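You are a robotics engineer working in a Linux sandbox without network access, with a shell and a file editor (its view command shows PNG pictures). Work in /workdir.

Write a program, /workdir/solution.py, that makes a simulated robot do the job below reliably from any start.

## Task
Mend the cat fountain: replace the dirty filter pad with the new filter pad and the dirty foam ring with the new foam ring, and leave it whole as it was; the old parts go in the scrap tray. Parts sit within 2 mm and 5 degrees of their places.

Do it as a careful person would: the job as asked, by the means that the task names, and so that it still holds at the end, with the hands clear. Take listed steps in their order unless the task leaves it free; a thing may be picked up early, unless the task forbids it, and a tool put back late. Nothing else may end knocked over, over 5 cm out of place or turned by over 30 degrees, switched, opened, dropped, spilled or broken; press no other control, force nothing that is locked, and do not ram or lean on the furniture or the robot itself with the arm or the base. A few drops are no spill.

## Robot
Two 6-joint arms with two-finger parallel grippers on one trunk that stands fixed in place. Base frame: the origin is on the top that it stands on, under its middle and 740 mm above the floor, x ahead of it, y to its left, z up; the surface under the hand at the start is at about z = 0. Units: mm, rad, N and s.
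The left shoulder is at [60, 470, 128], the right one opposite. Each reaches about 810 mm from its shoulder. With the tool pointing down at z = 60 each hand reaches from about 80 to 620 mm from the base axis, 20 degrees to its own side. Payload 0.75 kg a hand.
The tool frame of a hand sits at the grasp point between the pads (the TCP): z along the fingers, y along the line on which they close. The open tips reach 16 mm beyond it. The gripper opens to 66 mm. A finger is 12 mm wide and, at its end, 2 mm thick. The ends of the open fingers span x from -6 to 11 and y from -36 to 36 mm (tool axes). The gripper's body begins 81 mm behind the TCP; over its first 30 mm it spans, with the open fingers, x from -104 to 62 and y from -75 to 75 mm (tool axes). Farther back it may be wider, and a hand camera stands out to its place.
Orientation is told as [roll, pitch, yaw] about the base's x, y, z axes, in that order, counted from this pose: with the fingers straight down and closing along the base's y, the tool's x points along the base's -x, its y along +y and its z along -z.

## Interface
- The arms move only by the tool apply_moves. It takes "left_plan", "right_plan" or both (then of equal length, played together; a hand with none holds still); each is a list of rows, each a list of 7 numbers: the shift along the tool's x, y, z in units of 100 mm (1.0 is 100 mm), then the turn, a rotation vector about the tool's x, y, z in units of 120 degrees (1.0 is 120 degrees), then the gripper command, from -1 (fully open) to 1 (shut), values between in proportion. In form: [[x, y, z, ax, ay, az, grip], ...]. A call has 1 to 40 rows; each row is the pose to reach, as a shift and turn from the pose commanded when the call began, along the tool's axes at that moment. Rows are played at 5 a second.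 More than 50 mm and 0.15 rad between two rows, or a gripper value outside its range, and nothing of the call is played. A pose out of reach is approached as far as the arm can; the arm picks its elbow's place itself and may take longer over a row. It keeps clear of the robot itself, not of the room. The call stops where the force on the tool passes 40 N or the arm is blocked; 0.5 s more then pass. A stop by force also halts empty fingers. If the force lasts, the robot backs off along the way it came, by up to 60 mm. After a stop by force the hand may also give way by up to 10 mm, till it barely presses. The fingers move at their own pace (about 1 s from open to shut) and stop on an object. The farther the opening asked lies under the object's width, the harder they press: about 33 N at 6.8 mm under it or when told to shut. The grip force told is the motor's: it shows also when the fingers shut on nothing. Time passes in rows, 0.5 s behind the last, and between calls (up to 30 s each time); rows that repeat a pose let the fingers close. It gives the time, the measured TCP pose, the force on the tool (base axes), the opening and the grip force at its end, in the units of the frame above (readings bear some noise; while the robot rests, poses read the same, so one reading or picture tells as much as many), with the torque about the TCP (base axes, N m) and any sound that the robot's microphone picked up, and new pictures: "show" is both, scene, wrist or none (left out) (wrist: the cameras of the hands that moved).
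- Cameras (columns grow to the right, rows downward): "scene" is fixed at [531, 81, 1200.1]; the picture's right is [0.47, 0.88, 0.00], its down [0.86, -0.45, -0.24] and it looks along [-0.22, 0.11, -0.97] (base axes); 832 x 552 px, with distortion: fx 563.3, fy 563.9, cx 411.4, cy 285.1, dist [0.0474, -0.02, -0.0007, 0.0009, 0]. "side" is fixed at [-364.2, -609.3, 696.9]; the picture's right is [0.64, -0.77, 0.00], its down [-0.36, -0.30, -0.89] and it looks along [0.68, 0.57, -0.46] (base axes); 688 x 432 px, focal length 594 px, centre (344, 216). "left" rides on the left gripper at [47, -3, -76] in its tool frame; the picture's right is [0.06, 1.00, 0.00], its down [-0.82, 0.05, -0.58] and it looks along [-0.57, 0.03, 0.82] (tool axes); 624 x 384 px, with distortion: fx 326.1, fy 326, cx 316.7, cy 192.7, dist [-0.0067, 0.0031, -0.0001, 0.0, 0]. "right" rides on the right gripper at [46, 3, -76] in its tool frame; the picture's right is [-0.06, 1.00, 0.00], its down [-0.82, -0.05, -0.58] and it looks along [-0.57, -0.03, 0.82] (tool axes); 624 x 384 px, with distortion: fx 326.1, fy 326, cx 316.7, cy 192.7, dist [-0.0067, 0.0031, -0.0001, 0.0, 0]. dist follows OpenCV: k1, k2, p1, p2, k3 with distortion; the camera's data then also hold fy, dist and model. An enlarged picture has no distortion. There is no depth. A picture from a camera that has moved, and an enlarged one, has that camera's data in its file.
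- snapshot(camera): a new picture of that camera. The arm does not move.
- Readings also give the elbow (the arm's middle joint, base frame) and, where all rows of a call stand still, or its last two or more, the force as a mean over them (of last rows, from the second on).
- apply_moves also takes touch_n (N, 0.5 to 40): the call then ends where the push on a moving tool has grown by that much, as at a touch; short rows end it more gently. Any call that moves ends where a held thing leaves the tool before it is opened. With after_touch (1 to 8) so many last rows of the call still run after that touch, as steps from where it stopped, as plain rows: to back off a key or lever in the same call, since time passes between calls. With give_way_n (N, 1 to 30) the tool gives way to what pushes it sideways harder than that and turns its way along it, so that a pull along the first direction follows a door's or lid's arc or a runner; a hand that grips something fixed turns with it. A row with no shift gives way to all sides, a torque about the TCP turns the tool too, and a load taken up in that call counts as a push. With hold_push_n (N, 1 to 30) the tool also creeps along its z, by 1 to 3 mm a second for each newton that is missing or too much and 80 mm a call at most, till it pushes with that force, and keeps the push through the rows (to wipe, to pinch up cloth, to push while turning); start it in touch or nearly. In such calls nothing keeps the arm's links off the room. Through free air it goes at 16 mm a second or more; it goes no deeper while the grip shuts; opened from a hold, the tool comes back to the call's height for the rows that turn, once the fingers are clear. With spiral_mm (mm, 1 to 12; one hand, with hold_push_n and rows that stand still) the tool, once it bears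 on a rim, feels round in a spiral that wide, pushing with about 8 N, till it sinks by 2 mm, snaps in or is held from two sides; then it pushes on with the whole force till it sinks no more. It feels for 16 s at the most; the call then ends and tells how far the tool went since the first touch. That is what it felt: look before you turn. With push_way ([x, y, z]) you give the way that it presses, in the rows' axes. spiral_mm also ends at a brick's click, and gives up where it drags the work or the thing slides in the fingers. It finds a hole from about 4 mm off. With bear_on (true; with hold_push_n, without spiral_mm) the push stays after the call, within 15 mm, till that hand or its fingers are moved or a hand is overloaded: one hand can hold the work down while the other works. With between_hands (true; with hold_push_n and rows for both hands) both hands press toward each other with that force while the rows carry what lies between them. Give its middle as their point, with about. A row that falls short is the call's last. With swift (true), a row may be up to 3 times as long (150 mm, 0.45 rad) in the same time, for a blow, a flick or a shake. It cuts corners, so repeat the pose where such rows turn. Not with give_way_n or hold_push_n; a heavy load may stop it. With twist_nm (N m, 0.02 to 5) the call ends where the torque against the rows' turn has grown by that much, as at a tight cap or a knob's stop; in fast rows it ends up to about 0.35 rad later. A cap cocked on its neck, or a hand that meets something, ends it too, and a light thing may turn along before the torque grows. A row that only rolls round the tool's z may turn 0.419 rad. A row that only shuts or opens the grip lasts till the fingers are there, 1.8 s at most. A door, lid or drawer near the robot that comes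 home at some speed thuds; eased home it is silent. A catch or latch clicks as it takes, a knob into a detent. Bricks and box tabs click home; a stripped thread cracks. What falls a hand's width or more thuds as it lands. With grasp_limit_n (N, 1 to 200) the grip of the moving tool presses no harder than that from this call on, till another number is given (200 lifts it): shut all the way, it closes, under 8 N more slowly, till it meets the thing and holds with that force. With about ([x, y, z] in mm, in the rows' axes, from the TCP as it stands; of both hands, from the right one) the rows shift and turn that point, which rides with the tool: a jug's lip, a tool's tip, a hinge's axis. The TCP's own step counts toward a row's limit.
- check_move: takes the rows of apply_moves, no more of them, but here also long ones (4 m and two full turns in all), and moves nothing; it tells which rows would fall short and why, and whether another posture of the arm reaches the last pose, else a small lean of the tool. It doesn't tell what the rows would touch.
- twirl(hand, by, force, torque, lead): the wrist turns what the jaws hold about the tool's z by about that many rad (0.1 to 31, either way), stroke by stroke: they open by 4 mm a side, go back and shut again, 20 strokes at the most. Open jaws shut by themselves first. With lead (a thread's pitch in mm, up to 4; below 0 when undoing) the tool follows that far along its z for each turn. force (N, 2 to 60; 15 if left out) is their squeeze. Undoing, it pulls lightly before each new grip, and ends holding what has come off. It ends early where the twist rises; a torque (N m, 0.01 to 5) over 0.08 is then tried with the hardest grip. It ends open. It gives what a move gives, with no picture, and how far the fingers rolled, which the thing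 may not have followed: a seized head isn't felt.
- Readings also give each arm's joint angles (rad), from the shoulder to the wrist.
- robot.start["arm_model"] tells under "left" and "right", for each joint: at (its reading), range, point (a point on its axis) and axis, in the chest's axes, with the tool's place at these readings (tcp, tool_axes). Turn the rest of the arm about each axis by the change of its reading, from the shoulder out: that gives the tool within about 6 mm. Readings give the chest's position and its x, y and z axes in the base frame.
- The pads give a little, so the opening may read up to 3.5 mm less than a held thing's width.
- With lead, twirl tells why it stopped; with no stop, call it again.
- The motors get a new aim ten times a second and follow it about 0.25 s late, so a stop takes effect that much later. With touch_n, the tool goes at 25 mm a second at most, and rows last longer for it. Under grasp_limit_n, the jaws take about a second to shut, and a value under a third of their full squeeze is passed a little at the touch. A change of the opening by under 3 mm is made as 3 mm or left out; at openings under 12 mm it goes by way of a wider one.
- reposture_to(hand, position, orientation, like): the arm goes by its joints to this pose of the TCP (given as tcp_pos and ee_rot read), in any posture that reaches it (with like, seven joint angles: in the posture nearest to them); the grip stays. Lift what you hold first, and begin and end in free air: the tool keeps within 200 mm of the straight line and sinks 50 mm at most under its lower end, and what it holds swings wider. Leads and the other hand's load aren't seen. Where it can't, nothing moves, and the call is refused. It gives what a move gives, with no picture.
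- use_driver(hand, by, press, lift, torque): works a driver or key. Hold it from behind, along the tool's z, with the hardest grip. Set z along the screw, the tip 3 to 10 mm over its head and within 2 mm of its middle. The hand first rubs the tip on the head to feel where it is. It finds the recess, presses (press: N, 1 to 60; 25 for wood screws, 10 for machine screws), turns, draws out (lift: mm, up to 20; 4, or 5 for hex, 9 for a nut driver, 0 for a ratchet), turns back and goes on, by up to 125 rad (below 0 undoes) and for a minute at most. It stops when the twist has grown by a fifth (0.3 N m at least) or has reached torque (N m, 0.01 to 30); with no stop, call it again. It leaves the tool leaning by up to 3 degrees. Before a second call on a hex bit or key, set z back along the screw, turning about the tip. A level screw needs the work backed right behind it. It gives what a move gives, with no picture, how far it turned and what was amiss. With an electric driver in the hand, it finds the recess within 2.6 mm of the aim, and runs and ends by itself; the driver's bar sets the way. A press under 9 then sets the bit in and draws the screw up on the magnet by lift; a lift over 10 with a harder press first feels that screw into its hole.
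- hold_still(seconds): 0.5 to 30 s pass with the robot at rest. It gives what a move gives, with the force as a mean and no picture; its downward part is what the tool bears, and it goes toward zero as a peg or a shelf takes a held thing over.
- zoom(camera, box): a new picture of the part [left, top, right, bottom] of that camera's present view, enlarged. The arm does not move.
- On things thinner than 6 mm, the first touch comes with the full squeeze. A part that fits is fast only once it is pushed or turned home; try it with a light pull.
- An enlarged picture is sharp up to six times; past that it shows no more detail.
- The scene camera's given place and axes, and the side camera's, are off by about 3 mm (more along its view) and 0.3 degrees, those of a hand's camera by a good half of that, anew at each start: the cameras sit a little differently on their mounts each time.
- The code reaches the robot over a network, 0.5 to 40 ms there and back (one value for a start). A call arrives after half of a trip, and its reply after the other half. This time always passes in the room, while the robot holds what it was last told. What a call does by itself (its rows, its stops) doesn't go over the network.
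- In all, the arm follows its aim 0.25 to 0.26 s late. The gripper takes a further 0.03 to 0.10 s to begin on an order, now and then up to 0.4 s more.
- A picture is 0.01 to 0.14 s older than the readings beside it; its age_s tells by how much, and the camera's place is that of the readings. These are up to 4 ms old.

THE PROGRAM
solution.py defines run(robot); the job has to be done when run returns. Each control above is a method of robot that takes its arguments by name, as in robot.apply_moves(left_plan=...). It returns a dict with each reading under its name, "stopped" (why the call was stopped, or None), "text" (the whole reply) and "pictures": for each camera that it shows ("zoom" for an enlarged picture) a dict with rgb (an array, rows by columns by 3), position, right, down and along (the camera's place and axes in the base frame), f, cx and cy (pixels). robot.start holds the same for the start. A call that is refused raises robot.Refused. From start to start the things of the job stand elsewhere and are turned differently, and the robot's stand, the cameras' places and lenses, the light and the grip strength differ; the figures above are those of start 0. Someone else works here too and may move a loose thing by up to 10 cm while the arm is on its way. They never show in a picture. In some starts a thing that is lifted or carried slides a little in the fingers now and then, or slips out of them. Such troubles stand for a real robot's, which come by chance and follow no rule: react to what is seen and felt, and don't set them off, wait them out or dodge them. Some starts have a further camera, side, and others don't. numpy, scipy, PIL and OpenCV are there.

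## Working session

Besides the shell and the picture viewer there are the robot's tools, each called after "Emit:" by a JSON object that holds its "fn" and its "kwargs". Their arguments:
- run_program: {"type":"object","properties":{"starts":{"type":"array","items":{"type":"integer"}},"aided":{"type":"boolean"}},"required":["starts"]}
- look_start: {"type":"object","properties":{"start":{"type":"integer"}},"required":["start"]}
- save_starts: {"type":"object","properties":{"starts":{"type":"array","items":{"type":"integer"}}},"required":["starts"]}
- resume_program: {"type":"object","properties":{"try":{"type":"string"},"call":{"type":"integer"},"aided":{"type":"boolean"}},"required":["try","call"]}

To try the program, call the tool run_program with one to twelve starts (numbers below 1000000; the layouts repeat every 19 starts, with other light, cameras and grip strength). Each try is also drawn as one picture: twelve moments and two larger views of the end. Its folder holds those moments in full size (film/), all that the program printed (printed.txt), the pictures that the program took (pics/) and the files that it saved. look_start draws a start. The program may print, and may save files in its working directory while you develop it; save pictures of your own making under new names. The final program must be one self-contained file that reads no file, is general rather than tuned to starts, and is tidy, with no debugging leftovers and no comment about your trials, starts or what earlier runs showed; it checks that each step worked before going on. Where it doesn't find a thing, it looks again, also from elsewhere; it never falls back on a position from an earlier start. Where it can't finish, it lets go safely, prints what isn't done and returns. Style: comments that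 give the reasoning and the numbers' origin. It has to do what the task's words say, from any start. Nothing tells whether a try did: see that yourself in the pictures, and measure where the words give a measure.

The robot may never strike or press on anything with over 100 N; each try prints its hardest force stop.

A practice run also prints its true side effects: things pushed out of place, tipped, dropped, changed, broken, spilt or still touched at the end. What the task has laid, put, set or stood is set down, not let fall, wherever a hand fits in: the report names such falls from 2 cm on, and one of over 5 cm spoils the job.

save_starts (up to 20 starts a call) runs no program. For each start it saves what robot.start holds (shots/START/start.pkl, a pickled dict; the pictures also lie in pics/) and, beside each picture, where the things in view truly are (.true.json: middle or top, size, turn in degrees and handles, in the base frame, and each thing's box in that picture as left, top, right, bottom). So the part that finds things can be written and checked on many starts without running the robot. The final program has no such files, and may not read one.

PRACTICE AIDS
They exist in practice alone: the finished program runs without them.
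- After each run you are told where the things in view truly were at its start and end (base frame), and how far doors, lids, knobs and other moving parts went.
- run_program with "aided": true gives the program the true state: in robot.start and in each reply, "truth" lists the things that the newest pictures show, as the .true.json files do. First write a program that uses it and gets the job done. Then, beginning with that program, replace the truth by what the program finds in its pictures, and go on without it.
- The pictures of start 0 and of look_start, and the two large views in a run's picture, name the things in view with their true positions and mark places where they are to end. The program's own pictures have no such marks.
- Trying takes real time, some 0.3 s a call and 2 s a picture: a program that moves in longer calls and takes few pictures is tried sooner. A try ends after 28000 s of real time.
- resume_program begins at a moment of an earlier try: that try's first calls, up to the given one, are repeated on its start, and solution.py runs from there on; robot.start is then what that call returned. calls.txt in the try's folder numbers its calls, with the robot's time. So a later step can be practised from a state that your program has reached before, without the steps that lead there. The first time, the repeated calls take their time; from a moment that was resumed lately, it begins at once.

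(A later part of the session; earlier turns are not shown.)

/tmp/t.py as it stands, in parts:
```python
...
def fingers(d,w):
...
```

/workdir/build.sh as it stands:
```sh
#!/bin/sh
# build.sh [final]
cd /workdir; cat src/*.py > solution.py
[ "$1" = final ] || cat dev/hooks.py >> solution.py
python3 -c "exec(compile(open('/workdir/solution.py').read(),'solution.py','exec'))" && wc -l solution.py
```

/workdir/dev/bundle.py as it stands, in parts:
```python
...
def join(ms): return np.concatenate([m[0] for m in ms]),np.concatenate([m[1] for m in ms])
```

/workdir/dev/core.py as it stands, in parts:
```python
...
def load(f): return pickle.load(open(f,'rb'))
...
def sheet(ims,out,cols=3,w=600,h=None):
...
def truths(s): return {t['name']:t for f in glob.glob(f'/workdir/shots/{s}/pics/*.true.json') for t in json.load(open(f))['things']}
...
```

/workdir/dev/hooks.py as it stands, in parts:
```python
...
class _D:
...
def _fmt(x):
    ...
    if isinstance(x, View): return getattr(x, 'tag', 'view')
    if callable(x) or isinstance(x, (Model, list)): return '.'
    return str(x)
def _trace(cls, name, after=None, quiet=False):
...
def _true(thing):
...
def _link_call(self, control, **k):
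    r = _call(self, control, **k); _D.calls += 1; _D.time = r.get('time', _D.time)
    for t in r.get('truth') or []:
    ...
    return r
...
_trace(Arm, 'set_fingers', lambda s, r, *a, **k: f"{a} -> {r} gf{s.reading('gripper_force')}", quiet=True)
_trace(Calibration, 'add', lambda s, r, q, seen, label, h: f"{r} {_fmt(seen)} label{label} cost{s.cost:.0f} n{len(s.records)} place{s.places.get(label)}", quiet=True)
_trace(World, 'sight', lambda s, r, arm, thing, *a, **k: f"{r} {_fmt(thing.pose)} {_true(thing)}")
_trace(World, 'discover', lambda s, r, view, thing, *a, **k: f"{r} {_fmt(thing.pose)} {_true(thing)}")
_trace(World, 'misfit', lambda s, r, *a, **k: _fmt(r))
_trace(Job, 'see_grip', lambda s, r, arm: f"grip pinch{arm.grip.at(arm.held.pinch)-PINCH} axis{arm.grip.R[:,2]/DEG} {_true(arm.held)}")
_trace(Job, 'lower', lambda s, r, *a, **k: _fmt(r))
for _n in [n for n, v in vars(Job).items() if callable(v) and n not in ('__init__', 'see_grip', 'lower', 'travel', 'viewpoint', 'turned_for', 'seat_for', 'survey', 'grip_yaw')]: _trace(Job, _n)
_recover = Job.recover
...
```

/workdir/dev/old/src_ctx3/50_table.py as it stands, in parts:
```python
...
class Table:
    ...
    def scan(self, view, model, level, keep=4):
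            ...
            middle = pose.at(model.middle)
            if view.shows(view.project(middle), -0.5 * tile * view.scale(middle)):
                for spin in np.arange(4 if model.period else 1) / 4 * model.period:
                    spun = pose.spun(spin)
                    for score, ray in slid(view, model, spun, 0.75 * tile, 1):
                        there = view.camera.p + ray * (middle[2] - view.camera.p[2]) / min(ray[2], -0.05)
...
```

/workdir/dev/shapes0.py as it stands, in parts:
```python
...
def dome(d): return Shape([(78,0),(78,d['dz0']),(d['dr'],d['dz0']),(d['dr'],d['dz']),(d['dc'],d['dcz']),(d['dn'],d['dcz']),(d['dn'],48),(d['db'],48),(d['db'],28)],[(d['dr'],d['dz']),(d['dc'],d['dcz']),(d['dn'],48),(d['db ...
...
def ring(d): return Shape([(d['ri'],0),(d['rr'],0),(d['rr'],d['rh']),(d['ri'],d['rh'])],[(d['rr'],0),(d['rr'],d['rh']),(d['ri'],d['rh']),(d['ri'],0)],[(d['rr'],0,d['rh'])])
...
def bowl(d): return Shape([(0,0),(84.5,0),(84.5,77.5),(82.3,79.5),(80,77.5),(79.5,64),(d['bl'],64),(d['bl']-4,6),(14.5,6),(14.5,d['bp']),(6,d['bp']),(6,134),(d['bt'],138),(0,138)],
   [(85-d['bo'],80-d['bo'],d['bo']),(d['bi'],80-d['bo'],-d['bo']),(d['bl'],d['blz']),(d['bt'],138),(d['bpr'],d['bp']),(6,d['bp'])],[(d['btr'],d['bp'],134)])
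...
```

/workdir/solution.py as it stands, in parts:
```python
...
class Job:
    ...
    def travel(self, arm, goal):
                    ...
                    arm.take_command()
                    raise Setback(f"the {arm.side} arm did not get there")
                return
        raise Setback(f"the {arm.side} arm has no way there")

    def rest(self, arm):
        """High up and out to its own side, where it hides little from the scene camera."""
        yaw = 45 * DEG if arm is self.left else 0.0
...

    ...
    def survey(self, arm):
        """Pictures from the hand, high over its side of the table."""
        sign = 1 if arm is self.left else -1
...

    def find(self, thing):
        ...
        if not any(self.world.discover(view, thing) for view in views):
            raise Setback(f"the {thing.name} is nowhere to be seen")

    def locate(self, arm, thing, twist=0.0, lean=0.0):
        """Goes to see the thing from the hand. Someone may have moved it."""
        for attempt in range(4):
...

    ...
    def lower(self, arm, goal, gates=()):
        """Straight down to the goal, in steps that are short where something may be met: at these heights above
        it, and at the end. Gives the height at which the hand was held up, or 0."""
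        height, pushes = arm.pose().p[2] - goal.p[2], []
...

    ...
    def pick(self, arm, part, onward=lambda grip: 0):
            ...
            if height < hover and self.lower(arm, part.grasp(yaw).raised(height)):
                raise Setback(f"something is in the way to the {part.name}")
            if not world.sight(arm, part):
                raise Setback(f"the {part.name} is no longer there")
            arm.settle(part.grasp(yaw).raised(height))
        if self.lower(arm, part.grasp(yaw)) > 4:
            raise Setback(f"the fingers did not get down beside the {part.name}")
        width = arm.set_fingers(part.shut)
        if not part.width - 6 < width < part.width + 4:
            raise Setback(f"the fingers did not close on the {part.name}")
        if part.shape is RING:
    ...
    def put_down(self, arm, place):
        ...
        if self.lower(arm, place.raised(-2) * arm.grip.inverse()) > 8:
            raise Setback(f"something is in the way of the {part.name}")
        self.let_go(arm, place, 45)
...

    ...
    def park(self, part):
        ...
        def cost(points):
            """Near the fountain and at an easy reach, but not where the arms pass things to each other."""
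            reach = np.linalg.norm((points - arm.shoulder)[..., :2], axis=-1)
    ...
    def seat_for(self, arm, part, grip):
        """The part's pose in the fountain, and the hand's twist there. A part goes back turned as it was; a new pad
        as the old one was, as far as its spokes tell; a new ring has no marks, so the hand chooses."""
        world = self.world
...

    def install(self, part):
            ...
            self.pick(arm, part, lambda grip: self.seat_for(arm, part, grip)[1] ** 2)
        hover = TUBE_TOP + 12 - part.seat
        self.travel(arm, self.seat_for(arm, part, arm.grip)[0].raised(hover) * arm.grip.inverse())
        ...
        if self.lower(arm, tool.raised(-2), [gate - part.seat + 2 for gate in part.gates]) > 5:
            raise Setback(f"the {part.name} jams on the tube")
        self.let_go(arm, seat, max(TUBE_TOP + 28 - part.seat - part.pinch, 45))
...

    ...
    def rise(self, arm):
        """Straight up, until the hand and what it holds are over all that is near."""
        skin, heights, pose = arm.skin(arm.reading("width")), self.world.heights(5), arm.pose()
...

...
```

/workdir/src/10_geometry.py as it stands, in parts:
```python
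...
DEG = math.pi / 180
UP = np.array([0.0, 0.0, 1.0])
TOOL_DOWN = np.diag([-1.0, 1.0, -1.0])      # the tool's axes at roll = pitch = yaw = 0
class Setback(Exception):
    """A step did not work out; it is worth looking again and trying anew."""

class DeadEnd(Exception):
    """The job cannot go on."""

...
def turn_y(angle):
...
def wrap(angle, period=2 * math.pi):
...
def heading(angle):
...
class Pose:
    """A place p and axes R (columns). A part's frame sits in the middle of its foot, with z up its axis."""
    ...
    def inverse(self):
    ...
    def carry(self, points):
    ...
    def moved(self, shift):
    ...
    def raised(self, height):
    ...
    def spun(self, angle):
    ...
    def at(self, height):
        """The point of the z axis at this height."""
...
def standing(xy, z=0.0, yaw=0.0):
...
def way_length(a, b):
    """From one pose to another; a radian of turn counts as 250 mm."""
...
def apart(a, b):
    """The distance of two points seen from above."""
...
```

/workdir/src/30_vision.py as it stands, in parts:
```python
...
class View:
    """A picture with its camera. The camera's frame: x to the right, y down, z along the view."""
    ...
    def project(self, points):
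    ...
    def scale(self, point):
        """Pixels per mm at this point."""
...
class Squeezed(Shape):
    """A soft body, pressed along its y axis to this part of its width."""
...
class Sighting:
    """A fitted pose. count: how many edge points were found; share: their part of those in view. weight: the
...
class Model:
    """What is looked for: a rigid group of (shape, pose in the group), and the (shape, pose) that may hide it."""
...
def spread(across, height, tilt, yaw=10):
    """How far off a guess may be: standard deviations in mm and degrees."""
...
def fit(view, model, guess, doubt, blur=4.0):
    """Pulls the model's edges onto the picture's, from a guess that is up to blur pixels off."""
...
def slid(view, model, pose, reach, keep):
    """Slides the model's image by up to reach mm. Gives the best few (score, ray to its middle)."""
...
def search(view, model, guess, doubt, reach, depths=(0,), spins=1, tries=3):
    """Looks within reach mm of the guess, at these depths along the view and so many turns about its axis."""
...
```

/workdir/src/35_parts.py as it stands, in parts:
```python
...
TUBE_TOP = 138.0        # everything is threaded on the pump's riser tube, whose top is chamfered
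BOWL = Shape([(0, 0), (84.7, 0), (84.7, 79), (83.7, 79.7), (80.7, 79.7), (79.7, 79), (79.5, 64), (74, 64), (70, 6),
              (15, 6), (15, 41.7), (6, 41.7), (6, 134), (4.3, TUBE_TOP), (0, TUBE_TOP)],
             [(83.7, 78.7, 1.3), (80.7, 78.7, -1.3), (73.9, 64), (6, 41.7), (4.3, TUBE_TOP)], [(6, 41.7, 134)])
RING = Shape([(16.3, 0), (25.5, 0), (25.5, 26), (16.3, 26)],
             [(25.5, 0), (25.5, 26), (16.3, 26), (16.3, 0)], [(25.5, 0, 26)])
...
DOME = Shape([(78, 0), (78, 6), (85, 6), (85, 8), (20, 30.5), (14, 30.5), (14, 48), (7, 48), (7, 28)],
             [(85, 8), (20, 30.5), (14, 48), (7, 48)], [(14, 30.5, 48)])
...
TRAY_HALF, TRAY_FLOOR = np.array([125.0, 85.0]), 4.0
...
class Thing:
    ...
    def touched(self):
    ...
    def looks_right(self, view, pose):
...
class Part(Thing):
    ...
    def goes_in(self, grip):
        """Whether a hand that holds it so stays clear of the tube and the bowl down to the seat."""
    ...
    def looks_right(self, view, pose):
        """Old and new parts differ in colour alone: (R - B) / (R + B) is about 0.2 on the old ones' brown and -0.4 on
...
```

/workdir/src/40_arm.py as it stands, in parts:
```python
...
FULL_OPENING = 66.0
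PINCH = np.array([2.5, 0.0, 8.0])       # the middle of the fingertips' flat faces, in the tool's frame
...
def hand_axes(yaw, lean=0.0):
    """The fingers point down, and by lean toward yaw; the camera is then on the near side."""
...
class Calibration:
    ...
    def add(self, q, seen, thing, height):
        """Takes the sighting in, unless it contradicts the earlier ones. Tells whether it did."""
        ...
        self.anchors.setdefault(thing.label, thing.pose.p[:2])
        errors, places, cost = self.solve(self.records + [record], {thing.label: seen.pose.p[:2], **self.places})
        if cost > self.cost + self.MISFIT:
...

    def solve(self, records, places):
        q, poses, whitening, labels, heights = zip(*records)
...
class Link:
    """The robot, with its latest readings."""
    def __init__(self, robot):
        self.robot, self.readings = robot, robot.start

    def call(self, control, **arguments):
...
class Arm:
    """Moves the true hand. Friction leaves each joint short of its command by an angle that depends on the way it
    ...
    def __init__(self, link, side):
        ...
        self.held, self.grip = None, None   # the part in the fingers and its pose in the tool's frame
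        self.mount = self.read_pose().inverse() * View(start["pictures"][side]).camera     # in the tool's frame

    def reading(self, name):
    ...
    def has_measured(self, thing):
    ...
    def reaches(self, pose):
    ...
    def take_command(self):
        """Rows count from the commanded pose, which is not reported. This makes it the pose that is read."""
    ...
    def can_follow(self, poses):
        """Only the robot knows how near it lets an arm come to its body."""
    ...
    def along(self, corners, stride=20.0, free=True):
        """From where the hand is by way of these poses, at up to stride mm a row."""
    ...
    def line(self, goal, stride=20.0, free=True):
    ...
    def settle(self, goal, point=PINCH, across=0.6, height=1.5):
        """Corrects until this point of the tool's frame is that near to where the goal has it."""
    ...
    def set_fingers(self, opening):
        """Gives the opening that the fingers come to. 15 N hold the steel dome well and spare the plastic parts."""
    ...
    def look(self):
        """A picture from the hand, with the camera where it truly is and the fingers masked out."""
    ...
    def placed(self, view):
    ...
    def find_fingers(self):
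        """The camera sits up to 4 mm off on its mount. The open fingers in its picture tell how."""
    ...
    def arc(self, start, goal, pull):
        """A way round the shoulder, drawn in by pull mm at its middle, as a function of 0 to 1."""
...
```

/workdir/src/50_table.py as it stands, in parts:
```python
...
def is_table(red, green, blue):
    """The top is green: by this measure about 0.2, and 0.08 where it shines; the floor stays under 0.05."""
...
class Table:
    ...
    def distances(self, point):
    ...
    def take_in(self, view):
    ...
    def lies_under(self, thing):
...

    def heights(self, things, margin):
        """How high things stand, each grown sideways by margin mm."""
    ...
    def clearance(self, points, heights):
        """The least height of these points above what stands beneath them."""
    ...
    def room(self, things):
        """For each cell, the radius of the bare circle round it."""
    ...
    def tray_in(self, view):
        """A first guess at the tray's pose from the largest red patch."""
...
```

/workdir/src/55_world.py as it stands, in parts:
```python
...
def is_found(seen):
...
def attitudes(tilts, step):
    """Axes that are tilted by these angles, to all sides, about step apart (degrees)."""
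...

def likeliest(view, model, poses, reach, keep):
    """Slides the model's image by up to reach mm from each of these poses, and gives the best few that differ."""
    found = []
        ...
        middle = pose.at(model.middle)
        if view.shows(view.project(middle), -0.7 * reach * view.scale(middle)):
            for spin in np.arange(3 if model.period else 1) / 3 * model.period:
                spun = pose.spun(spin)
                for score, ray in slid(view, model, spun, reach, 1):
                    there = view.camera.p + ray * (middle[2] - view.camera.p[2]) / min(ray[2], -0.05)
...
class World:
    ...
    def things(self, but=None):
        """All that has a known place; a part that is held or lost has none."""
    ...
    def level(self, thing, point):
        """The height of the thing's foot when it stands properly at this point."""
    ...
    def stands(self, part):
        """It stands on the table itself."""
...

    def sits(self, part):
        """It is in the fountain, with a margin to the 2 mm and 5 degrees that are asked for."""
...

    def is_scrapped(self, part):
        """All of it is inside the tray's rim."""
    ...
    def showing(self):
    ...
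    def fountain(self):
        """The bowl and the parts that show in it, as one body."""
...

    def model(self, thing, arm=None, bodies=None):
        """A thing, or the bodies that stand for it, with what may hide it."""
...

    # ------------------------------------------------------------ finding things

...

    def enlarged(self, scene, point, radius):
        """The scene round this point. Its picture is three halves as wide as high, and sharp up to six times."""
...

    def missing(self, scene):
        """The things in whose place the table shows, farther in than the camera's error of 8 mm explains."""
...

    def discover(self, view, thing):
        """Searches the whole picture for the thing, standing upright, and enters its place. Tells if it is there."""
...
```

```bash
cd /workdir && cat > dev/ed.py <<'E'
def sub(p, old, new, count=1):
    p='/workdir/'+p; s=open(p).read(); assert old in s, (p, old[:60]); open(p,'w').write(s.replace(old,new,count))
def cut(p, a, b, new):
    p='/workdir/'+p; s=open(p).read(); i=s.index(a); j=s.index(b,i) if b else len(s); open(p,'w').write(s[:i]+new+s[j:])
E
python3 - <<'E'
exec(open('/workdir/dev/ed.py').read())
p='src/40_arm.py'
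cut(p,'''        errors, places, cost = self.solve(self.records + [record]''','    def solve(','''        attempts = [(self.records, self.places, self.cost)]
        if 0 < len(self.records) < 3:           # so few may be the ones at fault: then start afresh
            attempts.append(([], {}, 0.0))
        for records, places, cost in attempts:
            solved = self.solve(records + [record], {thing.label: seen.pose.p[:2], **places})
            if solved[2] < cost + self.MISFIT:
                self.records = records + [record]
                self.errors, self.places, self.cost = solved
                return True
        return False

''')
p='src/55_world.py'
cut(p,'    def sits(','    def is_scrapped','''    def sits(self, part, pose=None):
        """It is in the fountain, with a margin to the 2 mm and 5 degrees that are asked for."""
        pose = pose or part.pose
        return (part in self.stack and abs(pose.p[2] - part.seat) < 1.6 and pose.tilt < 3.5 * DEG
                and apart(pose.p, self.bowl.pose.p) < 2)

''')
cut(p,'    def model(','    # ------------------------------------------------------------ finding things','''    def around(self, point, but=(), arm=None):
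        """The (shape, pose) of all that may hide a thing at this point."""
        covered = [part for part in self.stack if part not in self.showing()]
        others = [(thing.shape, thing.pose) for thing in self.things()
                  if thing not in (self.tray, *covered, *but) and apart(thing.pose.p, point) < 200]
        return others + ([(arm.held.shape, arm.pose() * arm.grip)] if arm and arm.held else [])

    def model(self, thing, arm=None):
        return Model([(thing.shape, Pose())], self.around(thing.pose.p, [thing], arm))

    def stand(self, thing, xy, yaw=None):
        """Enters the thing as upright at xy. Its marks tell its turn only within their period; the rest is known
        from how it was moved. The fountain takes its parts along."""
        old = thing.pose.yaw if thing.pose else 0.0
        if yaw is None or thing.shape.period is None:
            yaw = old
        else:
            yaw = old + wrap(yaw - old, thing.shape.period)
        pose = standing(xy, self.level(thing, np.r_[xy[:2], 0]), yaw)
        for part in self.stack if thing is self.bowl else ():
            part.pose = part.pose.moved(pose.p - thing.pose.p) if part.pose else pose.raised(part.seat)
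        thing.pose = pose

    def lose(self, part, point):
        if part in self.stack:
            self.stack.remove(part)
        part.pose, part.lost_at = None, point
        part.touched()

    # ------------------------------------------------------------ measuring from a hand

    def enter(self, arm, view, thing, seen, height):
        """Hands a sighting to the arm's calibration. If it does not fit, the thing has been moved; if it does not
        fit as a moved thing either, it does not stand upright at that height."""
        for _ in range(2):
            if arm.calibration.add(view.joints, seen, thing, height):
                for known in self.things():
                    if arm.has_measured(known):
                        self.stand(known, arm.calibration.places[known.label])
                arm.placed(view)
                return True
            thing.touched()
        return False

    def sight(self, arm, thing, reach=12, view=None):
        """Looks from the hand for the thing, within reach mm of its known place. Tells whether it is there."""
        view = view or arm.look()
        doubt, depths = spread(4, 2, 1.2), (0,)
        if len(arm.calibration.records) == 0:       # the hand may be 25 mm and 6 degrees from where it is read
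            doubt, depths, reach = spread(15, 10, 6), (-15, 0, 15), 45
        elif len(arm.calibration.records) < 3 or thing.pose.tilt > DEG:
            doubt, depths, reach = spread(6, 5, 3), (-6, 0, 6), max(reach, 20)
        if thing is self.bowl or thing in self.stack:
            model = Model(self.fountain(), self.around(self.bowl.pose.p, [self.bowl] + self.stack, arm))
            seen = search(view, model, self.bowl.pose, doubt, reach, depths, spins=3)
            measured = is_found(seen) and self.sight_bowl(arm, view, model, seen.pose)
            return measured if thing is self.bowl else self.sight_inside(arm, view, thing)
        seen = search(view, self.model(thing, arm), thing.pose, doubt, reach, depths, spins=3)
        if not is_found(seen) or not thing.looks_right(view, seen.pose):
            return False
        if seen.pose.tilt < 15 * DEG and self.enter(arm, view, thing, seen, self.level(thing, seen.pose.p)):
            self.stand(thing, thing.pose.p, seen.pose.yaw)
        else:
            thing.pose = seen.pose
            thing.touched()
        return True

    def sight_bowl(self, arm, view, fountain, foot):
        """The parts may each sit 1 mm off the tube's axis, so the largest body that shows is fitted by itself."""
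        body, height = (DOME, self.dome.seat) if self.dome in self.stack else (BOWL, 0)
        covers = [(shape, foot * place) for shape, place in fountain.bodies if shape is not body]
        seen = fit(view, Model([(body, Pose())], covers + fountain.others), foot * Pose().raised(height),
                   spread(2, 2, 1.5), blur=2.5)
        return is_found(seen) and self.enter(arm, view, self.bowl, seen, height)

    def sight_inside(self, arm, view, part):
        """Measures the fountain's topmost part by itself, and leaves it free to be high or askew."""
        model = self.model(part, arm)
        seen = search(view, model, part.pose, spread(2, 3, 3), 5, depths=(-4, 0), spins=3)
        if not is_found(seen):
            return False
        if self.sits(part, seen.pose):
            seen = fit(view, model, standing(seen.pose.p, part.seat, seen.pose.yaw), spread(1.5, 0.3, 0.3, 3), 1.5)
            self.stand(part, seen.pose.p, seen.pose.yaw)
        else:
            part.pose = seen.pose
        return True

''')
cut(p,'    def enlarged(','    def missing(','''    def close_up(self, view, point, radius):
        """The scene enlarged round this point: three halves as wide as high, and sharp up to six times."""
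        if view.joints is not None:
            return view
        half = max((radius + 25) * view.scale(point), view.height / 10) * np.array([1.5, 1.0])
        middle = np.clip(view.project(point), half, [view.width, view.height] - half)
        box = np.r_[middle - half, middle + half]
        return View(self.link.call("zoom", camera="scene", box=box.tolist())["pictures"]["zoom"])

''')
cut(p,'    def discover(',None,'''    def is_taken(self, point, thing):
        """Another thing is known to be there, and the picture shows that one."""
        return any(apart(other.pose.p, point) < other.shape.radius for other in self.things(but=thing)
                   if other is not self.tray and other not in self.stack)

    def discover(self, view, thing):
        """Searches the whole picture for the thing, standing upright, and enters its place. Tells if it is there."""
        model = Model(self.fountain() if thing is self.bowl else [(thing.shape, Pose())])
        if thing is self.tray:
            guesses = [guess for guess in [self.table.tray_in(view)] if guess]
        else:
            tile, points = self.table.tiles(view)
            poses = [Pose(point) for point in points]
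            guesses = [guess for guess in likeliest(view, model, poses, tile, 8) if not self.is_taken(guess.p, thing)]
        for guess in guesses[:4]:
            close = self.close_up(view, guess.at(model.middle), thing.shape.radius)
            seen = search(close, model, guess, spread(8, 3, 0.5), 20, spins=4, tries=5)
            if is_found(seen) and thing.looks_right(close, seen.pose):
                thing.touched()
                self.stand(thing, seen.pose.p, seen.pose.yaw)
                self.table.lies_under(thing)
                return True
        return False

    def resting_poses(self, part, points, tilts):
        """The part at these tilts over these points: on the table, on what stands there, and on the tube."""
        heights, middle = self.heights(0), part.shape.height / 2 * UP
        for axes in attitudes(tilts, 12 if part.shape.radius > 50 else 20):
            skin = (part.shape.skin[::5] - middle) @ axes.T
            for point in points:
                table, top = -skin[:, 2].min(), -self.table.clearance(skin + point, heights)
                for z in (table, top) if top > table + 10 else (table,):
                    yield Pose(point + z * UP - axes @ middle, axes)
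            if axes[2, 2] > math.cos(25 * DEG):
                for z in np.arange(part.seat, TUBE_TOP, 10):
                    yield Pose(self.bowl.pose.at(z) + middle - axes @ middle, axes)

    def trace(self, view, part, tilts, radius):
        """Searches for a fallen part within radius of where it was lost, and enters its pose."""
        tile, points = self.table.tiles(view)
        poses = self.resting_poses(part, [point for point in points if apart(point, part.lost_at) < radius], tilts)
        bodies, sightings = [(part.shape, Pose())], []
        for guess in likeliest(view, Model(bodies), poses, tile, 12):
            close = self.close_up(view, guess.p, part.shape.radius + 15)
            seen = search(close, Model(bodies, self.around(guess.p)), guess, spread(8, 8, 8, 20), 15, (-8, 0, 8), 2)
            if seen.share > 0.65 and is_found(seen) and part.looks_right(close, seen.pose):
                sightings.append(seen)
        if not sightings:
            return False
        part.pose = max(sightings, key=lambda seen: seen.merit).pose
        if apart(part.pose.at(part.pinch), self.bowl.pose.p) < 12 and part.pose.p[2] < TUBE_TOP:
            self.stack.append(part)
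        return True
''')
sub(p,'''def likeliest(view, model, poses, reach, keep):
    """Slides the model's image by up to reach mm from each of these poses, and gives the best few that differ."""''','''def likeliest(view, model, poses, tile, keep):
    """Slides the model's image over a tile round each of these poses, and gives the best few that differ."""''')
sub(p,'-0.7 * reach * view.scale','-0.5 * tile * view.scale')
sub(p,'slid(view, model, spun, reach, 1)','slid(view, model, spun, 0.75 * tile, 1)')
s=open('/workdir/src/50_table.py').read()
s+='''
    def tiles(self, view):
        """The size and the middles of tiles so small that within one a thing's image only shifts."""
        size = 0.1 * view.camera.p[2]
        return size, np.stack(np.mgrid[-150:700:size, -600:900:size, 0:1], -1).reshape(-1, 3)
'''
open('/workdir/src/50_table.py','w').write(s)
E
cat > src/60_job.py <<'E'


# ---------------------------------------------------------------- the job

GAZE = np.array([-0.42, 0.0, 0.907])    # in tool axes: a line of sight of the hand's camera that misses the fingers
TWISTS = np.arange(-90, 91, 10) * DEG   # of the hand against the arm's own plane
SPARE = 22.0                            # the fingers open by this much more than a part's width
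LOOSE = 60.0                            # higher than any loose part, wherever someone may have put it
EASY_REACH = 570.0                      # from the shoulder, with the fingers down and room to go up


class Job:
    def __init__(self, robot):
        self.link = Link(robot)
        self.arms = self.left, self.right = Arm(self.link, "left"), Arm(self.link, "right")
        self.world = World(self.link, [arm.shoulder for arm in self.arms])
        self.table = self.world.table

    # ------------------------------------------------------------ moving through free air

    def routes(self, arm, goal):
        """Ways round the shoulder to the goal, 20 mm over all that stands there and no higher than that takes."""
        start, skin = arm.pose(), arm.skin(arm.reading("width"))
        for margin, pull in itertools.product((15, 5), (0, 60, 120, -60)):
            heights = np.maximum(self.world.heights(margin), LOOSE - 20)
            way = arm.arc(start, goal, pull)
            length = sum(way_length(way(t), way(t + 0.125)) for t in np.arange(8) / 8)
            poses = [way(t) for t in np.linspace(0, 1, int(length / 10) + 2)]
            z = np.array([pose.p[2] + max(0, 20 - self.table.clearance(pose.carry(skin), heights)) for pose in poses])
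            steps = np.arange(len(z))
            z = (z - 6 * np.abs(steps - steps[:, None])).max(1)                                 # gentle ramps
            z = np.minimum(np.maximum.accumulate(z), np.maximum.accumulate(z[::-1])[::-1])      # and one hump
            poses = [pose.raised(height - pose.p[2]) for pose, height in zip(poses, z)]
            if all(arm.reaches(pose) for pose in poses[3:]):
                yield poses + [goal]

    def travel(self, arm, goals, depth=0.0):
        """Goes to the first of these goals that it can get to and then go down from by depth. Gives its number."""
        for number, goal in enumerate(goals):
            # The commands lead the hand by up to 12 mm, so that much more has to be allowed.
            lowest = goal.raised(-depth - 12).moved(-5 * heading(arm.bearing(goal.p)))
            for route in self.routes(arm, goal) if arm.reaches(goal) and arm.reaches(goal.raised(-depth)) else ():
                if arm.can_follow(route[-2:0:-max(4, len(route) // 20)][::-1] + [goal, lowest]):
                    arm.along(route, stride=25)
                    if way_length(arm.pose(), goal) > 20:
                        arm.take_command()
                        raise Setback(f"the {arm.side} arm did not get there")
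                    return number
        raise NoWay(f"the {arm.side} arm has no way there")

    def high_pose(self, arm, bearing):
        return Pose(arm.shoulder * [1, 1, 0] + 250 * heading(bearing) + 320 * UP, hand_axes(bearing))

    def rest(self, arm):
        """High up and out to its own side, where it hides little from the scene camera."""
        goal = self.high_pose(arm, 45 * DEG if arm is self.left else 0.0)
        if way_length(arm.pose(), goal) > 60:
            self.travel(arm, [goal])

    def viewpoints(self, arm, point, distance, twist=0.0, lean=0.0):
        """Free poses with this point before the hand's camera, beginning with those nearest to the wished one."""
        heights, skin = self.world.heights(10), arm.skin(FULL_OPENING)
        changes = itertools.product((0, 30, 60, 100), (0, 15, -15, 30, -30, 45), (0, 40, -40))
        for farther, more_lean, more_twist in sorted(changes, key=lambda change: np.abs(change) @ [1, 2, 1]):
            axes = hand_axes(arm.bearing(point) + twist + more_twist * DEG, lean + more_lean * DEG)
            pose = Pose(point - axes @ (arm.mount.p + (distance + farther) * GAZE), axes)
            if self.table.clearance(pose.carry(skin), heights) > 25:
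                yield pose

    # ------------------------------------------------------------ finding things

    def survey(self, arm):
        """Pictures from the hand, high over its side of the table."""
        for bearing in (1 if arm is self.left else -1) * np.array([70, 25, -20, -55]) * DEG:
            with contextlib.suppress(NoWay):
                self.travel(arm, [self.high_pose(arm, bearing)])
            view = arm.look()
            self.table.take_in(view)
            yield view
        self.rest(arm)

    def views(self):
        """All the table: from the scene camera with the arms out of its way, and then from the hands."""
        for arm in self.arms:
            self.rest(arm)
        yield self.world.scene()
        for arm in self.arms:
            yield from self.survey(arm)

    def find(self, thing):
        return any(self.world.discover(view, thing) for view in self.views())

    def locate(self, arm, thing, twist=0.0, lean=0.0):
        """Goes to see the thing from the hand. Someone may have moved it."""
        world = self.world
        whole = world.bowl if thing in world.stack else thing
        for attempt, more in enumerate((0, 0, 30, -30)):
            shown = world.top() if whole is world.bowl else thing
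            point = shown.pose.at(shown.shape.height / 2)
            if whole is world.bowl:
                point[2] = np.clip(point[2], 70, 110)
            self.travel(arm, self.viewpoints(arm, point, 130 + 1.1 * whole.shape.radius, twist + more * DEG, lean))
            view = arm.look()
            if world.sight(arm, thing, 20, view):
                return
            if attempt == 0 and not world.discover(view, whole):
                self.find(whole)
        if thing in world.parts:
            world.lose(thing, thing.pose.p)
        raise Setback(f"the {thing.name} is not to be seen")

    def review(self):
        """Before the hand goes down on a place that it cannot see: is everything still where it was?"""
        scene = self.world.scene()
        for thing in list(self.world.missing(scene)):
            old = thing.pose
            if not self.world.discover(scene, thing):
                self.find(thing)
                raise Setback(f"the {thing.name} has left its place")
            if apart(thing.pose.p, old.p) > 8:
                raise Setback(f"the {thing.name} has been moved")

    def trace(self, part):
        """Finds a fallen part. Most land upright close by; only the small ones roll or turn over."""
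        world = self.world
        stages = [(0,), (12, 24, 36)] + ([(55, 72, 90), (110, 135, 160, 180)] if part.shape.radius < 50 else [])
        arm = self.right if part.lost_at[1] < -50 and len(self.right.calibration.records) > 2 else self.left
        self.rest(self.other(arm))
        for twist in (0, 60 * DEG, -60 * DEG):
            self.travel(arm, self.viewpoints(arm, np.r_[part.lost_at[:2], 40], 280, twist))
            view = arm.look()
            if any(world.trace(view, part, tilts, 130) for tilts in stages):
                return self.locate(arm, part)
        if not any(world.trace(view, part, tilts, 2000) for view in self.views() for tilts in ((0,), (55, 90))):
            raise DeadEnd(f"the {part.name} fell and is nowhere to be seen")

    def calibrate(self, arm, thing, views):
        for twist, lean in views:
            self.locate(arm, thing, twist * DEG, lean * DEG)

    def prepare(self):
        world, left = self.world, self.left
        for arm in self.arms:
            arm.take_command()
            arm.find_fingers()
            self.rest(arm)
        scene = world.scene()
        for thing in (world.bowl, world.tray, world.new_pad, world.new_ring):
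            if not (thing.pose or world.discover(scene, thing) or self.find(thing)):
                raise DeadEnd(f"the {thing.name} is nowhere to be seen")
        self.calibrate(left, world.bowl, [(0, 0), (45, 15), (-45, 15), (0, -10)])
        for part in (world.new_ring, world.new_pad):
            self.calibrate(left, part, [(-40, 15), (40, 0)])
        list(self.survey(left))

    # ------------------------------------------------------------ gripping

    def other(self, arm):
        return self.right if arm is self.left else self.left

    def lower(self, arm, goal, gates=(), up=UP):
        """Straight down to the goal, in steps that are short where something may be met: at these heights above
        it, and at the end. Gives the height at which the hand was held up, or 0."""
        height, pushes = (arm.pose().p - goal.p) @ up, []
        while height > 0:
            ahead = [height - gate for gate in (*gates, 0) if height - gate > -4]
            height = max(height - np.clip(min(ahead) - 2, 4, 15), 0)
            arm.line(goal.moved(height * up), stride=6, free=False)
            lag, push = (arm.pose().p - goal.p) @ up - height, arm.reading("force") @ up
            # Friction alone leaves the hand up to 3 mm high; a thing in the way adds 1.3 to 3 N for each mm.
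            if lag > 6 or (lag > 3.5 and push > np.median(pushes or [5]) + 5):
                return height + lag
            pushes.append(push)
        return 0.0

    def grips(self, arm, part, onward):
        """The (yaw, lean) at which the hand may take the part, the best first: at the part's own lean, with room
        and with little twist. onward gives the cost of going on with a grip."""
        threaded = part in self.world.stack
        maps, skin = [self.world.heights(margin, but=part) for margin in (5, 20)], arm.skin(part.width + SPARE)
        leans = {part.lean} | (set() if threaded else set(np.arange(-60, 61, 15) * DEG))
        bearing, costs = arm.bearing(part.pose.p), {}
        for twist, lean in itertools.product(TWISTS, leans):
            if part.notched and part.pose.tilt < 30 * DEG:
                twist += wrap(part.pose.yaw - bearing - twist, part.shape.period)
            grasp = part.grasp(bearing + twist, lean)
            points, slant = grasp.carry(skin), math.pi - grasp.tilt
            if points[:, 2].min() > 1 and slant < 62 * DEG and arm.reaches(grasp):
                rooms = [self.table.clearance(points[skin[:, 2] < -20], heights) for heights in maps if not threaded]
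                crowding = sum(weight * np.clip(1 - room / 15, 0, 1) for weight, room in zip((30, 2), rooms))
                awkward = 12 * (lean != part.lean) + 6 * (lean ** 2 + slant ** 2) + 20 * grasp.R[2, 1] ** 2
                costs[bearing + twist, lean] = twist ** 2 + crowding + awkward + onward(grasp.inverse() * part.pose)
        return sorted(costs, key=costs.get)[:60]

    def pick(self, arm, part, onward=lambda grip: 0):
        world = self.world
        self.locate(arm, part)
        threaded = part in world.stack
        if threaded and part.home_yaw is None:
            part.home_yaw = part.pose.yaw
        arm.set_fingers(part.width + SPARE)
        # The fingertips, 8 mm below the pinch, come in 20 mm over the top of the part or the tube.
        top = max(part.pose.carry(part.shape.skin)[:, 2].max(), TUBE_TOP if threaded else 0)
        hover = max(top + 28 - part.pose.at(part.pinch)[2], 35)
        grips = self.grips(arm, part, onward)
        grip = grips[self.travel(arm, [part.grasp(*grip).raised(hover) for grip in grips], hover)]
        # The fingers have 11 mm to spare a side: they come along the part's axis if that stands askew.
        up = part.pose.R[:, 2] if part.pose.tilt < 40 * DEG else UP
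        for height in (hover, 35) if hover > 60 else (hover,):
            if height < hover and self.lower(arm, part.grasp(*grip).moved(height * up), up=up):
                raise Setback(f"something is in the way to the {part.name}")
            if not world.sight(arm, part):
                raise Setback(f"the {part.name} is no longer there")
            arm.settle(part.grasp(*grip).moved(height * up))
        if self.lower(arm, part.grasp(*grip), up=up) > 4:
            raise Setback(f"the fingers did not get down beside the {part.name}")
        if not part.width - 6 < arm.set_fingers(part.shut) < part.width + 4:
            part.touched()
            raise Setback(f"the fingers did not close on the {part.name}")
        self.lift(arm, part, grip[0])

    def lift(self, arm, part, yaw):
        """Takes the gripped part off the table or off the tube."""
        world = self.world
        if part.shape is RING:
            part.pose = part.pose.spun(yaw - part.pose.yaw)         # so that it is squeezed along its y axis
        grip = arm.pose().inverse() * part.pose
        arm.grip = grip.moved([0, -grip.at(part.pinch)[1], 0])      # closing brings it to the middle
        lifted = part.pose.raised(25)
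        if part in world.stack:
            lifted = standing(world.bowl.pose.p, TUBE_TOP + 15, part.pose.yaw)
            world.stack.remove(part)
            world.bowl.touched()
        arm.held, part.pose = part, None
        part.touched()
        arm.line(lifted * arm.grip.inverse(), stride=8, free=False)
        self.check_grip(arm)

    def check_grip(self, arm):
        """Measures how the part lies in the fingers. It may have slid, swung about the line between them, or gone."""
        part, view, tool = arm.held, arm.look(), arm.pose()
        shape, width = part.shape, arm.reading("width")
        if shape is RING:
            shape = Squeezed(RING, min(1, (width + 1.2) / part.width))      # the pads give by 1.2 mm
        model, best = Model([(shape, Pose())]), Sighting(None)
        for swing in np.array([0, 8, -8, 18, -18, 30, -30, 45, -45] if width > part.width - 6 else []) * DEG:
            guess = tool * Pose(PINCH, turn_y(swing)) * arm.grip.moved(-PINCH)
            seen = search(view, model, guess, spread(2, 2, 2.9, 5), 8, depths=(0, 4), tries=2)
            best = max(best, seen, key=lambda one: one.merit)
            if best.share > 0.75:
                break
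        if is_found(best):
            arm.grip = tool.inverse() * best.pose
        elif width < part.width - 6 or part.shut:       # fingers that are not sent shut cannot tell by their opening
            arm.held = None
            self.world.lose(part, (tool * arm.grip).p)
            raise Setback(f"the {part.name} has slipped out")

    def let_go(self, arm, place, rise):
        part = arm.held
        arm.set_fingers(part.width + SPARE)
        arm.held, part.pose = None, place
        arm.line(arm.pose().raised(rise), stride=10)

    def fetch(self, arm, part, onward=lambda grip: 0):
        """Gets the part into this hand. What only the other one reaches, that one puts down between them."""
        other = self.other(arm)
        if arm.held is part:
            return
        if other.held is not part and apart(part.pose.p, arm.shoulder) > EASY_REACH + 40:
            if part not in self.world.stack or other is self.left:
                self.take_over(other, part)
                self.pick(other, part)
        if other.held is part:
            self.put_down(other, self.free_points(part, np.maximum(*(self.table.distances(either.shoulder)
                                                                     for either in self.arms))))
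        self.take_over(arm, part)
        self.pick(arm, part, onward)

    def take_over(self, arm, part):
        """One arm works at a time. The right one is calibrated when it is first needed."""
        self.rest(self.other(arm))
        if len(arm.calibration.records) < 4:
            self.calibrate(arm, part, [(0, 0), (-45, 15), (30, 15)])
            self.locate(arm, self.world.tray)

    # ------------------------------------------------------------ putting down

    def places(self, arm, points, margin):
        """The held part standing at these points, turned so that the hand has room and twists least."""
        heights, skin = self.world.heights(margin), arm.skin(arm.held.width + SPARE)
        body, hand_yaw = skin[skin[:, 2] < -20], Pose(R=arm.grip.R.T @ TOOL_DOWN).yaw
        for point in points:
            turned = (standing(point, point[2], arm.bearing(point) + twist - hand_yaw)
                      for twist in sorted(TWISTS, key=abs))
            free = (place for place in turned if arm.reaches((place * arm.grip.inverse()).raised(LOOSE))
                    and self.table.clearance((place * arm.grip.inverse()).carry(body), heights) > 12)
            yield from itertools.islice(free, 1)

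    def put_down(self, arm, points, margin=20):
        """Stands the held part at the first of these points that the hand can serve, and sees where it stands."""
        part, places = arm.held, list(itertools.islice(self.places(arm, points, margin), 30))
        place = places[self.travel(arm, [place.raised(LOOSE) * arm.grip.inverse() for place in places], LOOSE)]
        self.review()
        self.check_grip(arm)
        if self.lower(arm, place.raised(-2) * arm.grip.inverse()) > 10:
            self.table.block(place.p)
            raise Setback(f"something is in the way of the {part.name}")
        self.let_go(arm, place, 45)
        if not self.world.sight(arm, part):
            self.locate(arm, part)

    def free_points(self, part, costs):
        """Points on the table with room for the part, the cheapest first by this map of costs."""
        gap = self.table.room(self.world.things()) - part.shape.radius
        costs = np.where(gap > 10, costs + 3 * np.maximum(0, 45 - gap), np.inf).ravel()
        return [self.table.points.reshape(-1, 3)[cell] for cell in np.argsort(costs)[:1500:5] if costs[cell] < np.inf]

    def park(self, part):
        """Near the fountain and at an easy reach, but not where the arms pass things to each other."""
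        arm, table = self.left, self.table
        if not self.world.stands(part):
            self.fetch(arm, part)
            costs = (0.2 * table.distances(self.world.bowl.pose.p)
                     + 2 * np.maximum(0, np.abs(table.distances(arm.shoulder) - 360) - 100)
                     + 3 * np.maximum(0, 90 + part.shape.radius - table.points[..., 1]))
            self.put_down(arm, self.free_points(part, costs))
        if not self.world.stands(part):
            raise Setback(f"the {part.name} does not stand")

    def tray_points(self, part):
        """The pad goes to the tray's right end, which leaves the left one, within the left arm's reach, to the ring."""
        world, tray = self.world, self.world.tray.pose
        if part is world.old_pad:
            spots = itertools.product((-40, -20, 0, 20, 40), (0,))
        else:
            spots = itertools.product((70, 82, -70, -82), (0, 20, -20, 40, -40))
        points = [tray.carry([math.copysign(1, tray.R[1, 0]) * along, across, TRAY_FLOOR]) for along, across in spots]
        return [point for point in points if all(apart(point, other.pose.p) > part.shape.radius + other.shape.radius + 6
                                                 for other in world.parts if other.pose)]

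    def scrap(self, part):
        left, right, world = self.left, self.right, self.world
        if part in world.stack:
            self.fetch(left, part)
        if left.held is part is world.old_ring:
            with contextlib.suppress(NoWay):
                self.put_down(left, self.tray_points(part), 5)
        if not world.is_scrapped(part):
            self.fetch(right, part)
            self.put_down(right, self.tray_points(part), 5)
        if not world.is_scrapped(part):
            raise Setback(f"the {part.name} is not inside the tray")

    # ------------------------------------------------------------ putting together

    def seat_for(self, part, grip):
        """The part's pose in the fountain, and the hand's twist there. A part goes back turned as it was; a new pad
        as the old one was, as far as its spokes tell; a new ring has no marks, so the hand chooses."""
        world = self.world
        centre = world.bowl.pose.p
        twist_at_zero = Pose(R=grip.R.T @ TOOL_DOWN).yaw - self.left.bearing(centre)
        if part is world.new_ring:
            twist = 0.0
        elif part is world.new_pad:
            twist = wrap(world.old_pad.home_yaw + twist_at_zero, part.shape.period)
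        else:
            twist = wrap(part.home_yaw + twist_at_zero)
        return standing(centre, part.seat, twist - twist_at_zero), twist

    def install(self, part):
        arm, world = self.left, self.world
        if part in world.stack:
            self.locate(arm, part)
        if not world.sits(part):
            if arm.held and not (arm.has_measured(world.bowl) and part.goes_in(arm.grip)):
                self.park(part)             # to see the fountain with an empty hand, or to take a better grip
            if not arm.has_measured(world.bowl):
                self.rest(self.right)
                self.locate(arm, world.bowl)
            self.fetch(arm, part, lambda grip: self.seat_for(part, grip)[1] ** 2)
            self.thread(part)
            self.locate(arm, part)
        if not world.sits(part):
            raise Setback(f"the {part.name} does not sit in its place")

    def thread(self, part):
        """Lowers the held part over the tube, down to its seat."""
        arm, world = self.left, self.world
        hover, label = TUBE_TOP + 12 - part.seat, world.bowl.label
        if part.goes_in(arm.grip):
            world.bowl.touched()            # whatever goes wrong from here on, the fountain is measured anew
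            self.travel(arm, [self.seat_for(part, arm.grip)[0].raised(hover) * arm.grip.inverse()], hover)
            self.review()
            self.check_grip(arm)
        if not part.goes_in(arm.grip):
            raise Setback(f"the {part.name} lies badly in the fingers")
        seat = self.seat_for(part, arm.grip)[0]
        tool = seat * arm.grip.inverse()
        arm.settle(tool.raised(hover), arm.grip.p)
        if self.lower(arm, tool.raised(-2), [gate - part.seat + 2 for gate in part.gates]) > 5:
            raise Setback(f"the {part.name} jams on the tube")
        world.stack.append(part)
        self.let_go(arm, seat, max(TUBE_TOP + 28 - part.seat - part.pinch, 45))

    # ------------------------------------------------------------ when something goes wrong

    def rise(self, arm):
        """Straight up, until the hand and what it holds are over all that is near."""
        skin, heights, pose = arm.skin(arm.reading("width")), self.world.heights(5), arm.pose()
        height = min(20 - self.table.clearance(pose.carry(skin), np.maximum(heights, LOOSE - 20)), 160)
        if height > 3:
            arm.line(pose.raised(height), stride=8, free=False)

    def recover(self):
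        """Gets the hands into free air and finds what has fallen."""
        for arm in self.arms:
            if arm.held:
                with contextlib.suppress(Setback):
                    self.check_grip(arm)
            if not arm.held and arm.opening < FULL_OPENING:
                arm.set_fingers(FULL_OPENING)
            self.rise(arm)
        for part in self.world.parts:
            if part.lost_at is not None and part.pose is None:
                self.trace(part)
            part.lost_at = None

    def insist(self, step, *arguments):
        """Each step begins by seeing how things stand, so after a setback it is simply begun again."""
        reason = None
        for _ in range(8):
            try:
                if reason:
                    self.recover()
                return step(*arguments)
            except Setback as setback:
                reason = setback
        raise DeadEnd(reason)

    # ------------------------------------------------------------ the whole

    def check_tray(self, part):
        """With the arms at rest, the scene camera has to show the part inside the tray."""
        for arm in self.arms:
            self.rest(arm)
        self.review()
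        close = self.world.close_up(self.world.scene(), part.pose.p, part.shape.radius) if part.pose else None
        if close and not is_found(search(close, self.world.model(part), part.pose, spread(8, 3, 3), 15, spins=3)):
            self.take_over(self.right, part)
            self.locate(self.right, part)
        self.scrap(part)

    def withdraw(self, arm):
        if arm.held:
            self.put_down(arm, self.free_points(arm.held, self.table.distances(arm.pose().p)))
        self.rest(arm)

    def mend(self):
        world = self.world
        self.table.take_in(View(self.link.robot.start["pictures"]["scene"]))
        self.insist(self.prepare)
        for part in world.stack[::-1]:
            self.insist(self.scrap if part.dirty else self.park, part)
        for part in world.mended:
            self.insist(self.install, part)
        for part in (world.old_pad, world.old_ring):
            self.insist(self.check_tray, part)

    def undone(self):
        world = self.world
        return ([f"the {part.name} is not in the scrap tray" for part in (world.old_pad, world.old_ring)
                 if not world.is_scrapped(part)]
                + [f"the {part.name} is not in the fountain" for part in world.mended
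                   if not (part.pose and world.sits(part))])


def run(robot):
    job = Job(robot)
    try:
        job.mend()
    except DeadEnd as reason:
        print(f"Cannot finish: {reason}.")
    for arm in job.arms:
        with contextlib.suppress(DeadEnd):
            job.insist(job.withdraw, arm)
    undone = job.undone()
    print("Not done: " + "; ".join(undone) + "." if undone else "The fountain is mended.")
E
python3 - <<'E'
exec(open('/workdir/dev/ed.py').read())
sub('src/10_geometry.py','class DeadEnd(','''class NoWay(Setback):
    """The arm cannot get to any of the poses in question."""


class DeadEnd(''')
sub('src/60_job.py','hover, label = TUBE_TOP + 12 - part.seat, world.bowl.label','hover = TUBE_TOP + 12 - part.seat')
sub('src/50_table.py','    def heights(','''    def block(self, point):
        """Something unknown was met here."""
        self.fixed = np.maximum(self.fixed, 40 * (self.distances(point) < 30), dtype=np.float32)

    def heights(''')
s=open('/workdir/src/50_table.py').read().replace('self.robot','self.fixed'); open('/workdir/src/50_table.py','w').write(s)
E
```

```text
(no output)
```

```bash
cd /workdir && python3 - <<'E'
exec(open('/workdir/dev/ed.py').read())
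p='src/60_job.py'
sub(p,'''        if not part.width - 6 < arm.set_fingers(part.shut) < part.width + 4:
            part.touched()
''','''        if not part.width - 6 < arm.set_fingers(part.shut) < part.width + 4:
            arm.set_fingers(part.width + SPARE)
            part.touched()
''')
sub(p,'''            arm.held = None
            self.world.lose(''','''            arm.set_fingers(part.width + SPARE)
            arm.held = None
            self.world.lose(''')
sub(p,'''            if not arm.held and arm.opening < FULL_OPENING:
                arm.set_fingers(FULL_OPENING)
''','')
cut(p,'''        if other.held is not part and apart(''','''        if other.held is part:''','''        if other.held is not part and part not in self.world.stack:
            if apart(part.pose.p, arm.shoulder) > max(REACH, apart(part.pose.p, other.shoulder)):
                self.take_over(other, part)
                self.pick(other, part)
''')
sub(p,'EASY_REACH = 570.0                      #','REACH = 600.0                           #')
sub(p,'''            if not arm.has_measured(world.bowl):
                self.rest''','''            if not arm.has_measured(world.bowl) and part not in world.stack:
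                self.rest''')
cut(p,'''            old = thing.pose
''','    def trace(','''            old = thing.pose.p
            if self.world.discover(scene, thing):
                if apart(thing.pose.p, old) < 8:
                    continue
            elif not self.find(thing) and thing in self.world.parts:
                self.world.lose(thing, old)
            raise Setback(f"the {thing.name} has been moved")

''')
p='dev/hooks.py'
sub(p,"lambda s, r, q, seen, label, h: f\"{r} {_fmt(seen)} label{label} cost{s.cost:.0f} n{len(s.records)} place{s.places.get(label)}\"","lambda s, r, q, seen, t, h: f\"{r} {_fmt(seen)} label{t.label} cost{s.cost:.0f} n{len(s.records)} place{s.places.get(t.label)}\"")
sub(p,"_trace(World, 'misfit', lambda s, r, *a, **k: _fmt(r))","_trace(World, 'trace', lambda s, r, view, thing, *a, **k: f\"{r} {_fmt(thing.pose)} {_true(thing)}\")\n_trace(Arm, 'can_follow', lambda s, r, *a, **k: '' if r else 'REJECT ' + _D.text[:150], quiet=True)")
sub(p,"_trace(Job, 'see_grip'","_trace(Job, 'check_grip'")
sub(p,"('__init__', 'see_grip', 'lower', 'travel', 'viewpoint', 'turned_for', 'seat_for', 'survey', 'grip_yaw')","('__init__', 'check_grip', 'lower', 'travel', 'viewpoints', 'places', 'seat_for', 'survey', 'grips', 'routes', 'views', 'other', 'high_pose', 'free_points', 'tray_points', 'undone')")
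sub(p,"_D.time = r.get('time', _D.time)","_D.time = r.get('time', _D.time); _D.text = r.get('text', '')")
sub(p,"if callable(x) or isinstance(x, (Model, list)): return '.'","if callable(x) or isinstance(x, (Model, list)) or (isinstance(x, np.ndarray) and x.size > 6): return '.'")
sub('dev/ev','add False/','add False|REJECT/')
E
./build.sh && cat > /tmp/a.py <<'E'
exec(open('/workdir/dev/core.py').read())
class L:
    def call(s,*a,**k): raise Exception
for k in range(19):
    st=load(f'/workdir/shots/{k}/start.pkl'); T=truths(k)
    w=World(L(),[np.array([60,470,128.]),np.array([60,-470,128.])])
    v=View(st['pictures']['scene'])
    for th,n in ((w.bowl,'cat fountain bowl'),(w.new_ring,'foam ring'),(w.new_pad,'filter pad'),(w.tray,'scrap tray')):
        t=T[n]; w.stand(th,np.array(t.get('centre',t.get('top')))[:2],t['yaw']*DEG)
    a=[t.name for t in w.missing(v)]
    for th in (w.bowl,w.new_ring,w.new_pad,w.tray): th.pose=th.pose.moved([0,-30,0])
    print(k,a,len(list(w.missing(v))),end=' | ')
E
python3 /tmp/a.py
```

```text
1890 solution.py
0 ['fountain'] 4 | 1 [] 4 | 2 ['fountain'] 3 | 3 [] 4 | 4 [] 3 | 5 ['fountain', 'new foam ring', 'new filter pad'] 4 | 6 ['fountain'] 4 | 7 [] 4 | 8 ['fountain'] 4 | 9 [] 2 | 10 [] 4 | 11 ['fountain'] 4 | 12 [] 4 | 13 ['new foam ring', 'new filter pad'] 4 | 14 [] 4 | 15 [] 4 | 16 [] 4 | 17 [] 4 | 18 ['fountain', 'new foam ring', 'new filter pad'] 4 | 
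```

```bash
cd /workdir && cat > /tmp/a.py <<'E'
exec(open('/workdir/dev/core.py').read())
ims=[]
for k in (0,2,5,6,8,11,13,18):
    st=load(f'/workdir/shots/{k}/start.pkl'); T=truths(k)
    v=View(st['pictures']['scene'])
    bare = is_table(*np.moveaxis(cv2.blur(v.rgb, (3, 3)).astype(float), -1, 0))
    depth = cv2.distanceTransform(bare.astype(np.uint8), cv2.DIST_L2, 5)
    p=np.array(T['cat fountain bowl']['centre'],float); p[2]=0
    px=v.project(p+BOWL.skin); im=v.rgb.copy(); im[depth>8*v.scale(p)]//=2
    for q in px[::3]: im[int(q[1]),int(q[0])]=(255,0,0)
    c=v.project(p+[0,0,40]).astype(int); ims.append(im[max(0,c[1]-80):c[1]+80,max(0,c[0]-80):c[0]+80])
sheet(ims,'/tmp/m.png',4,350,350)
E
python3 /tmp/a.py
```

```text
(no output)
```

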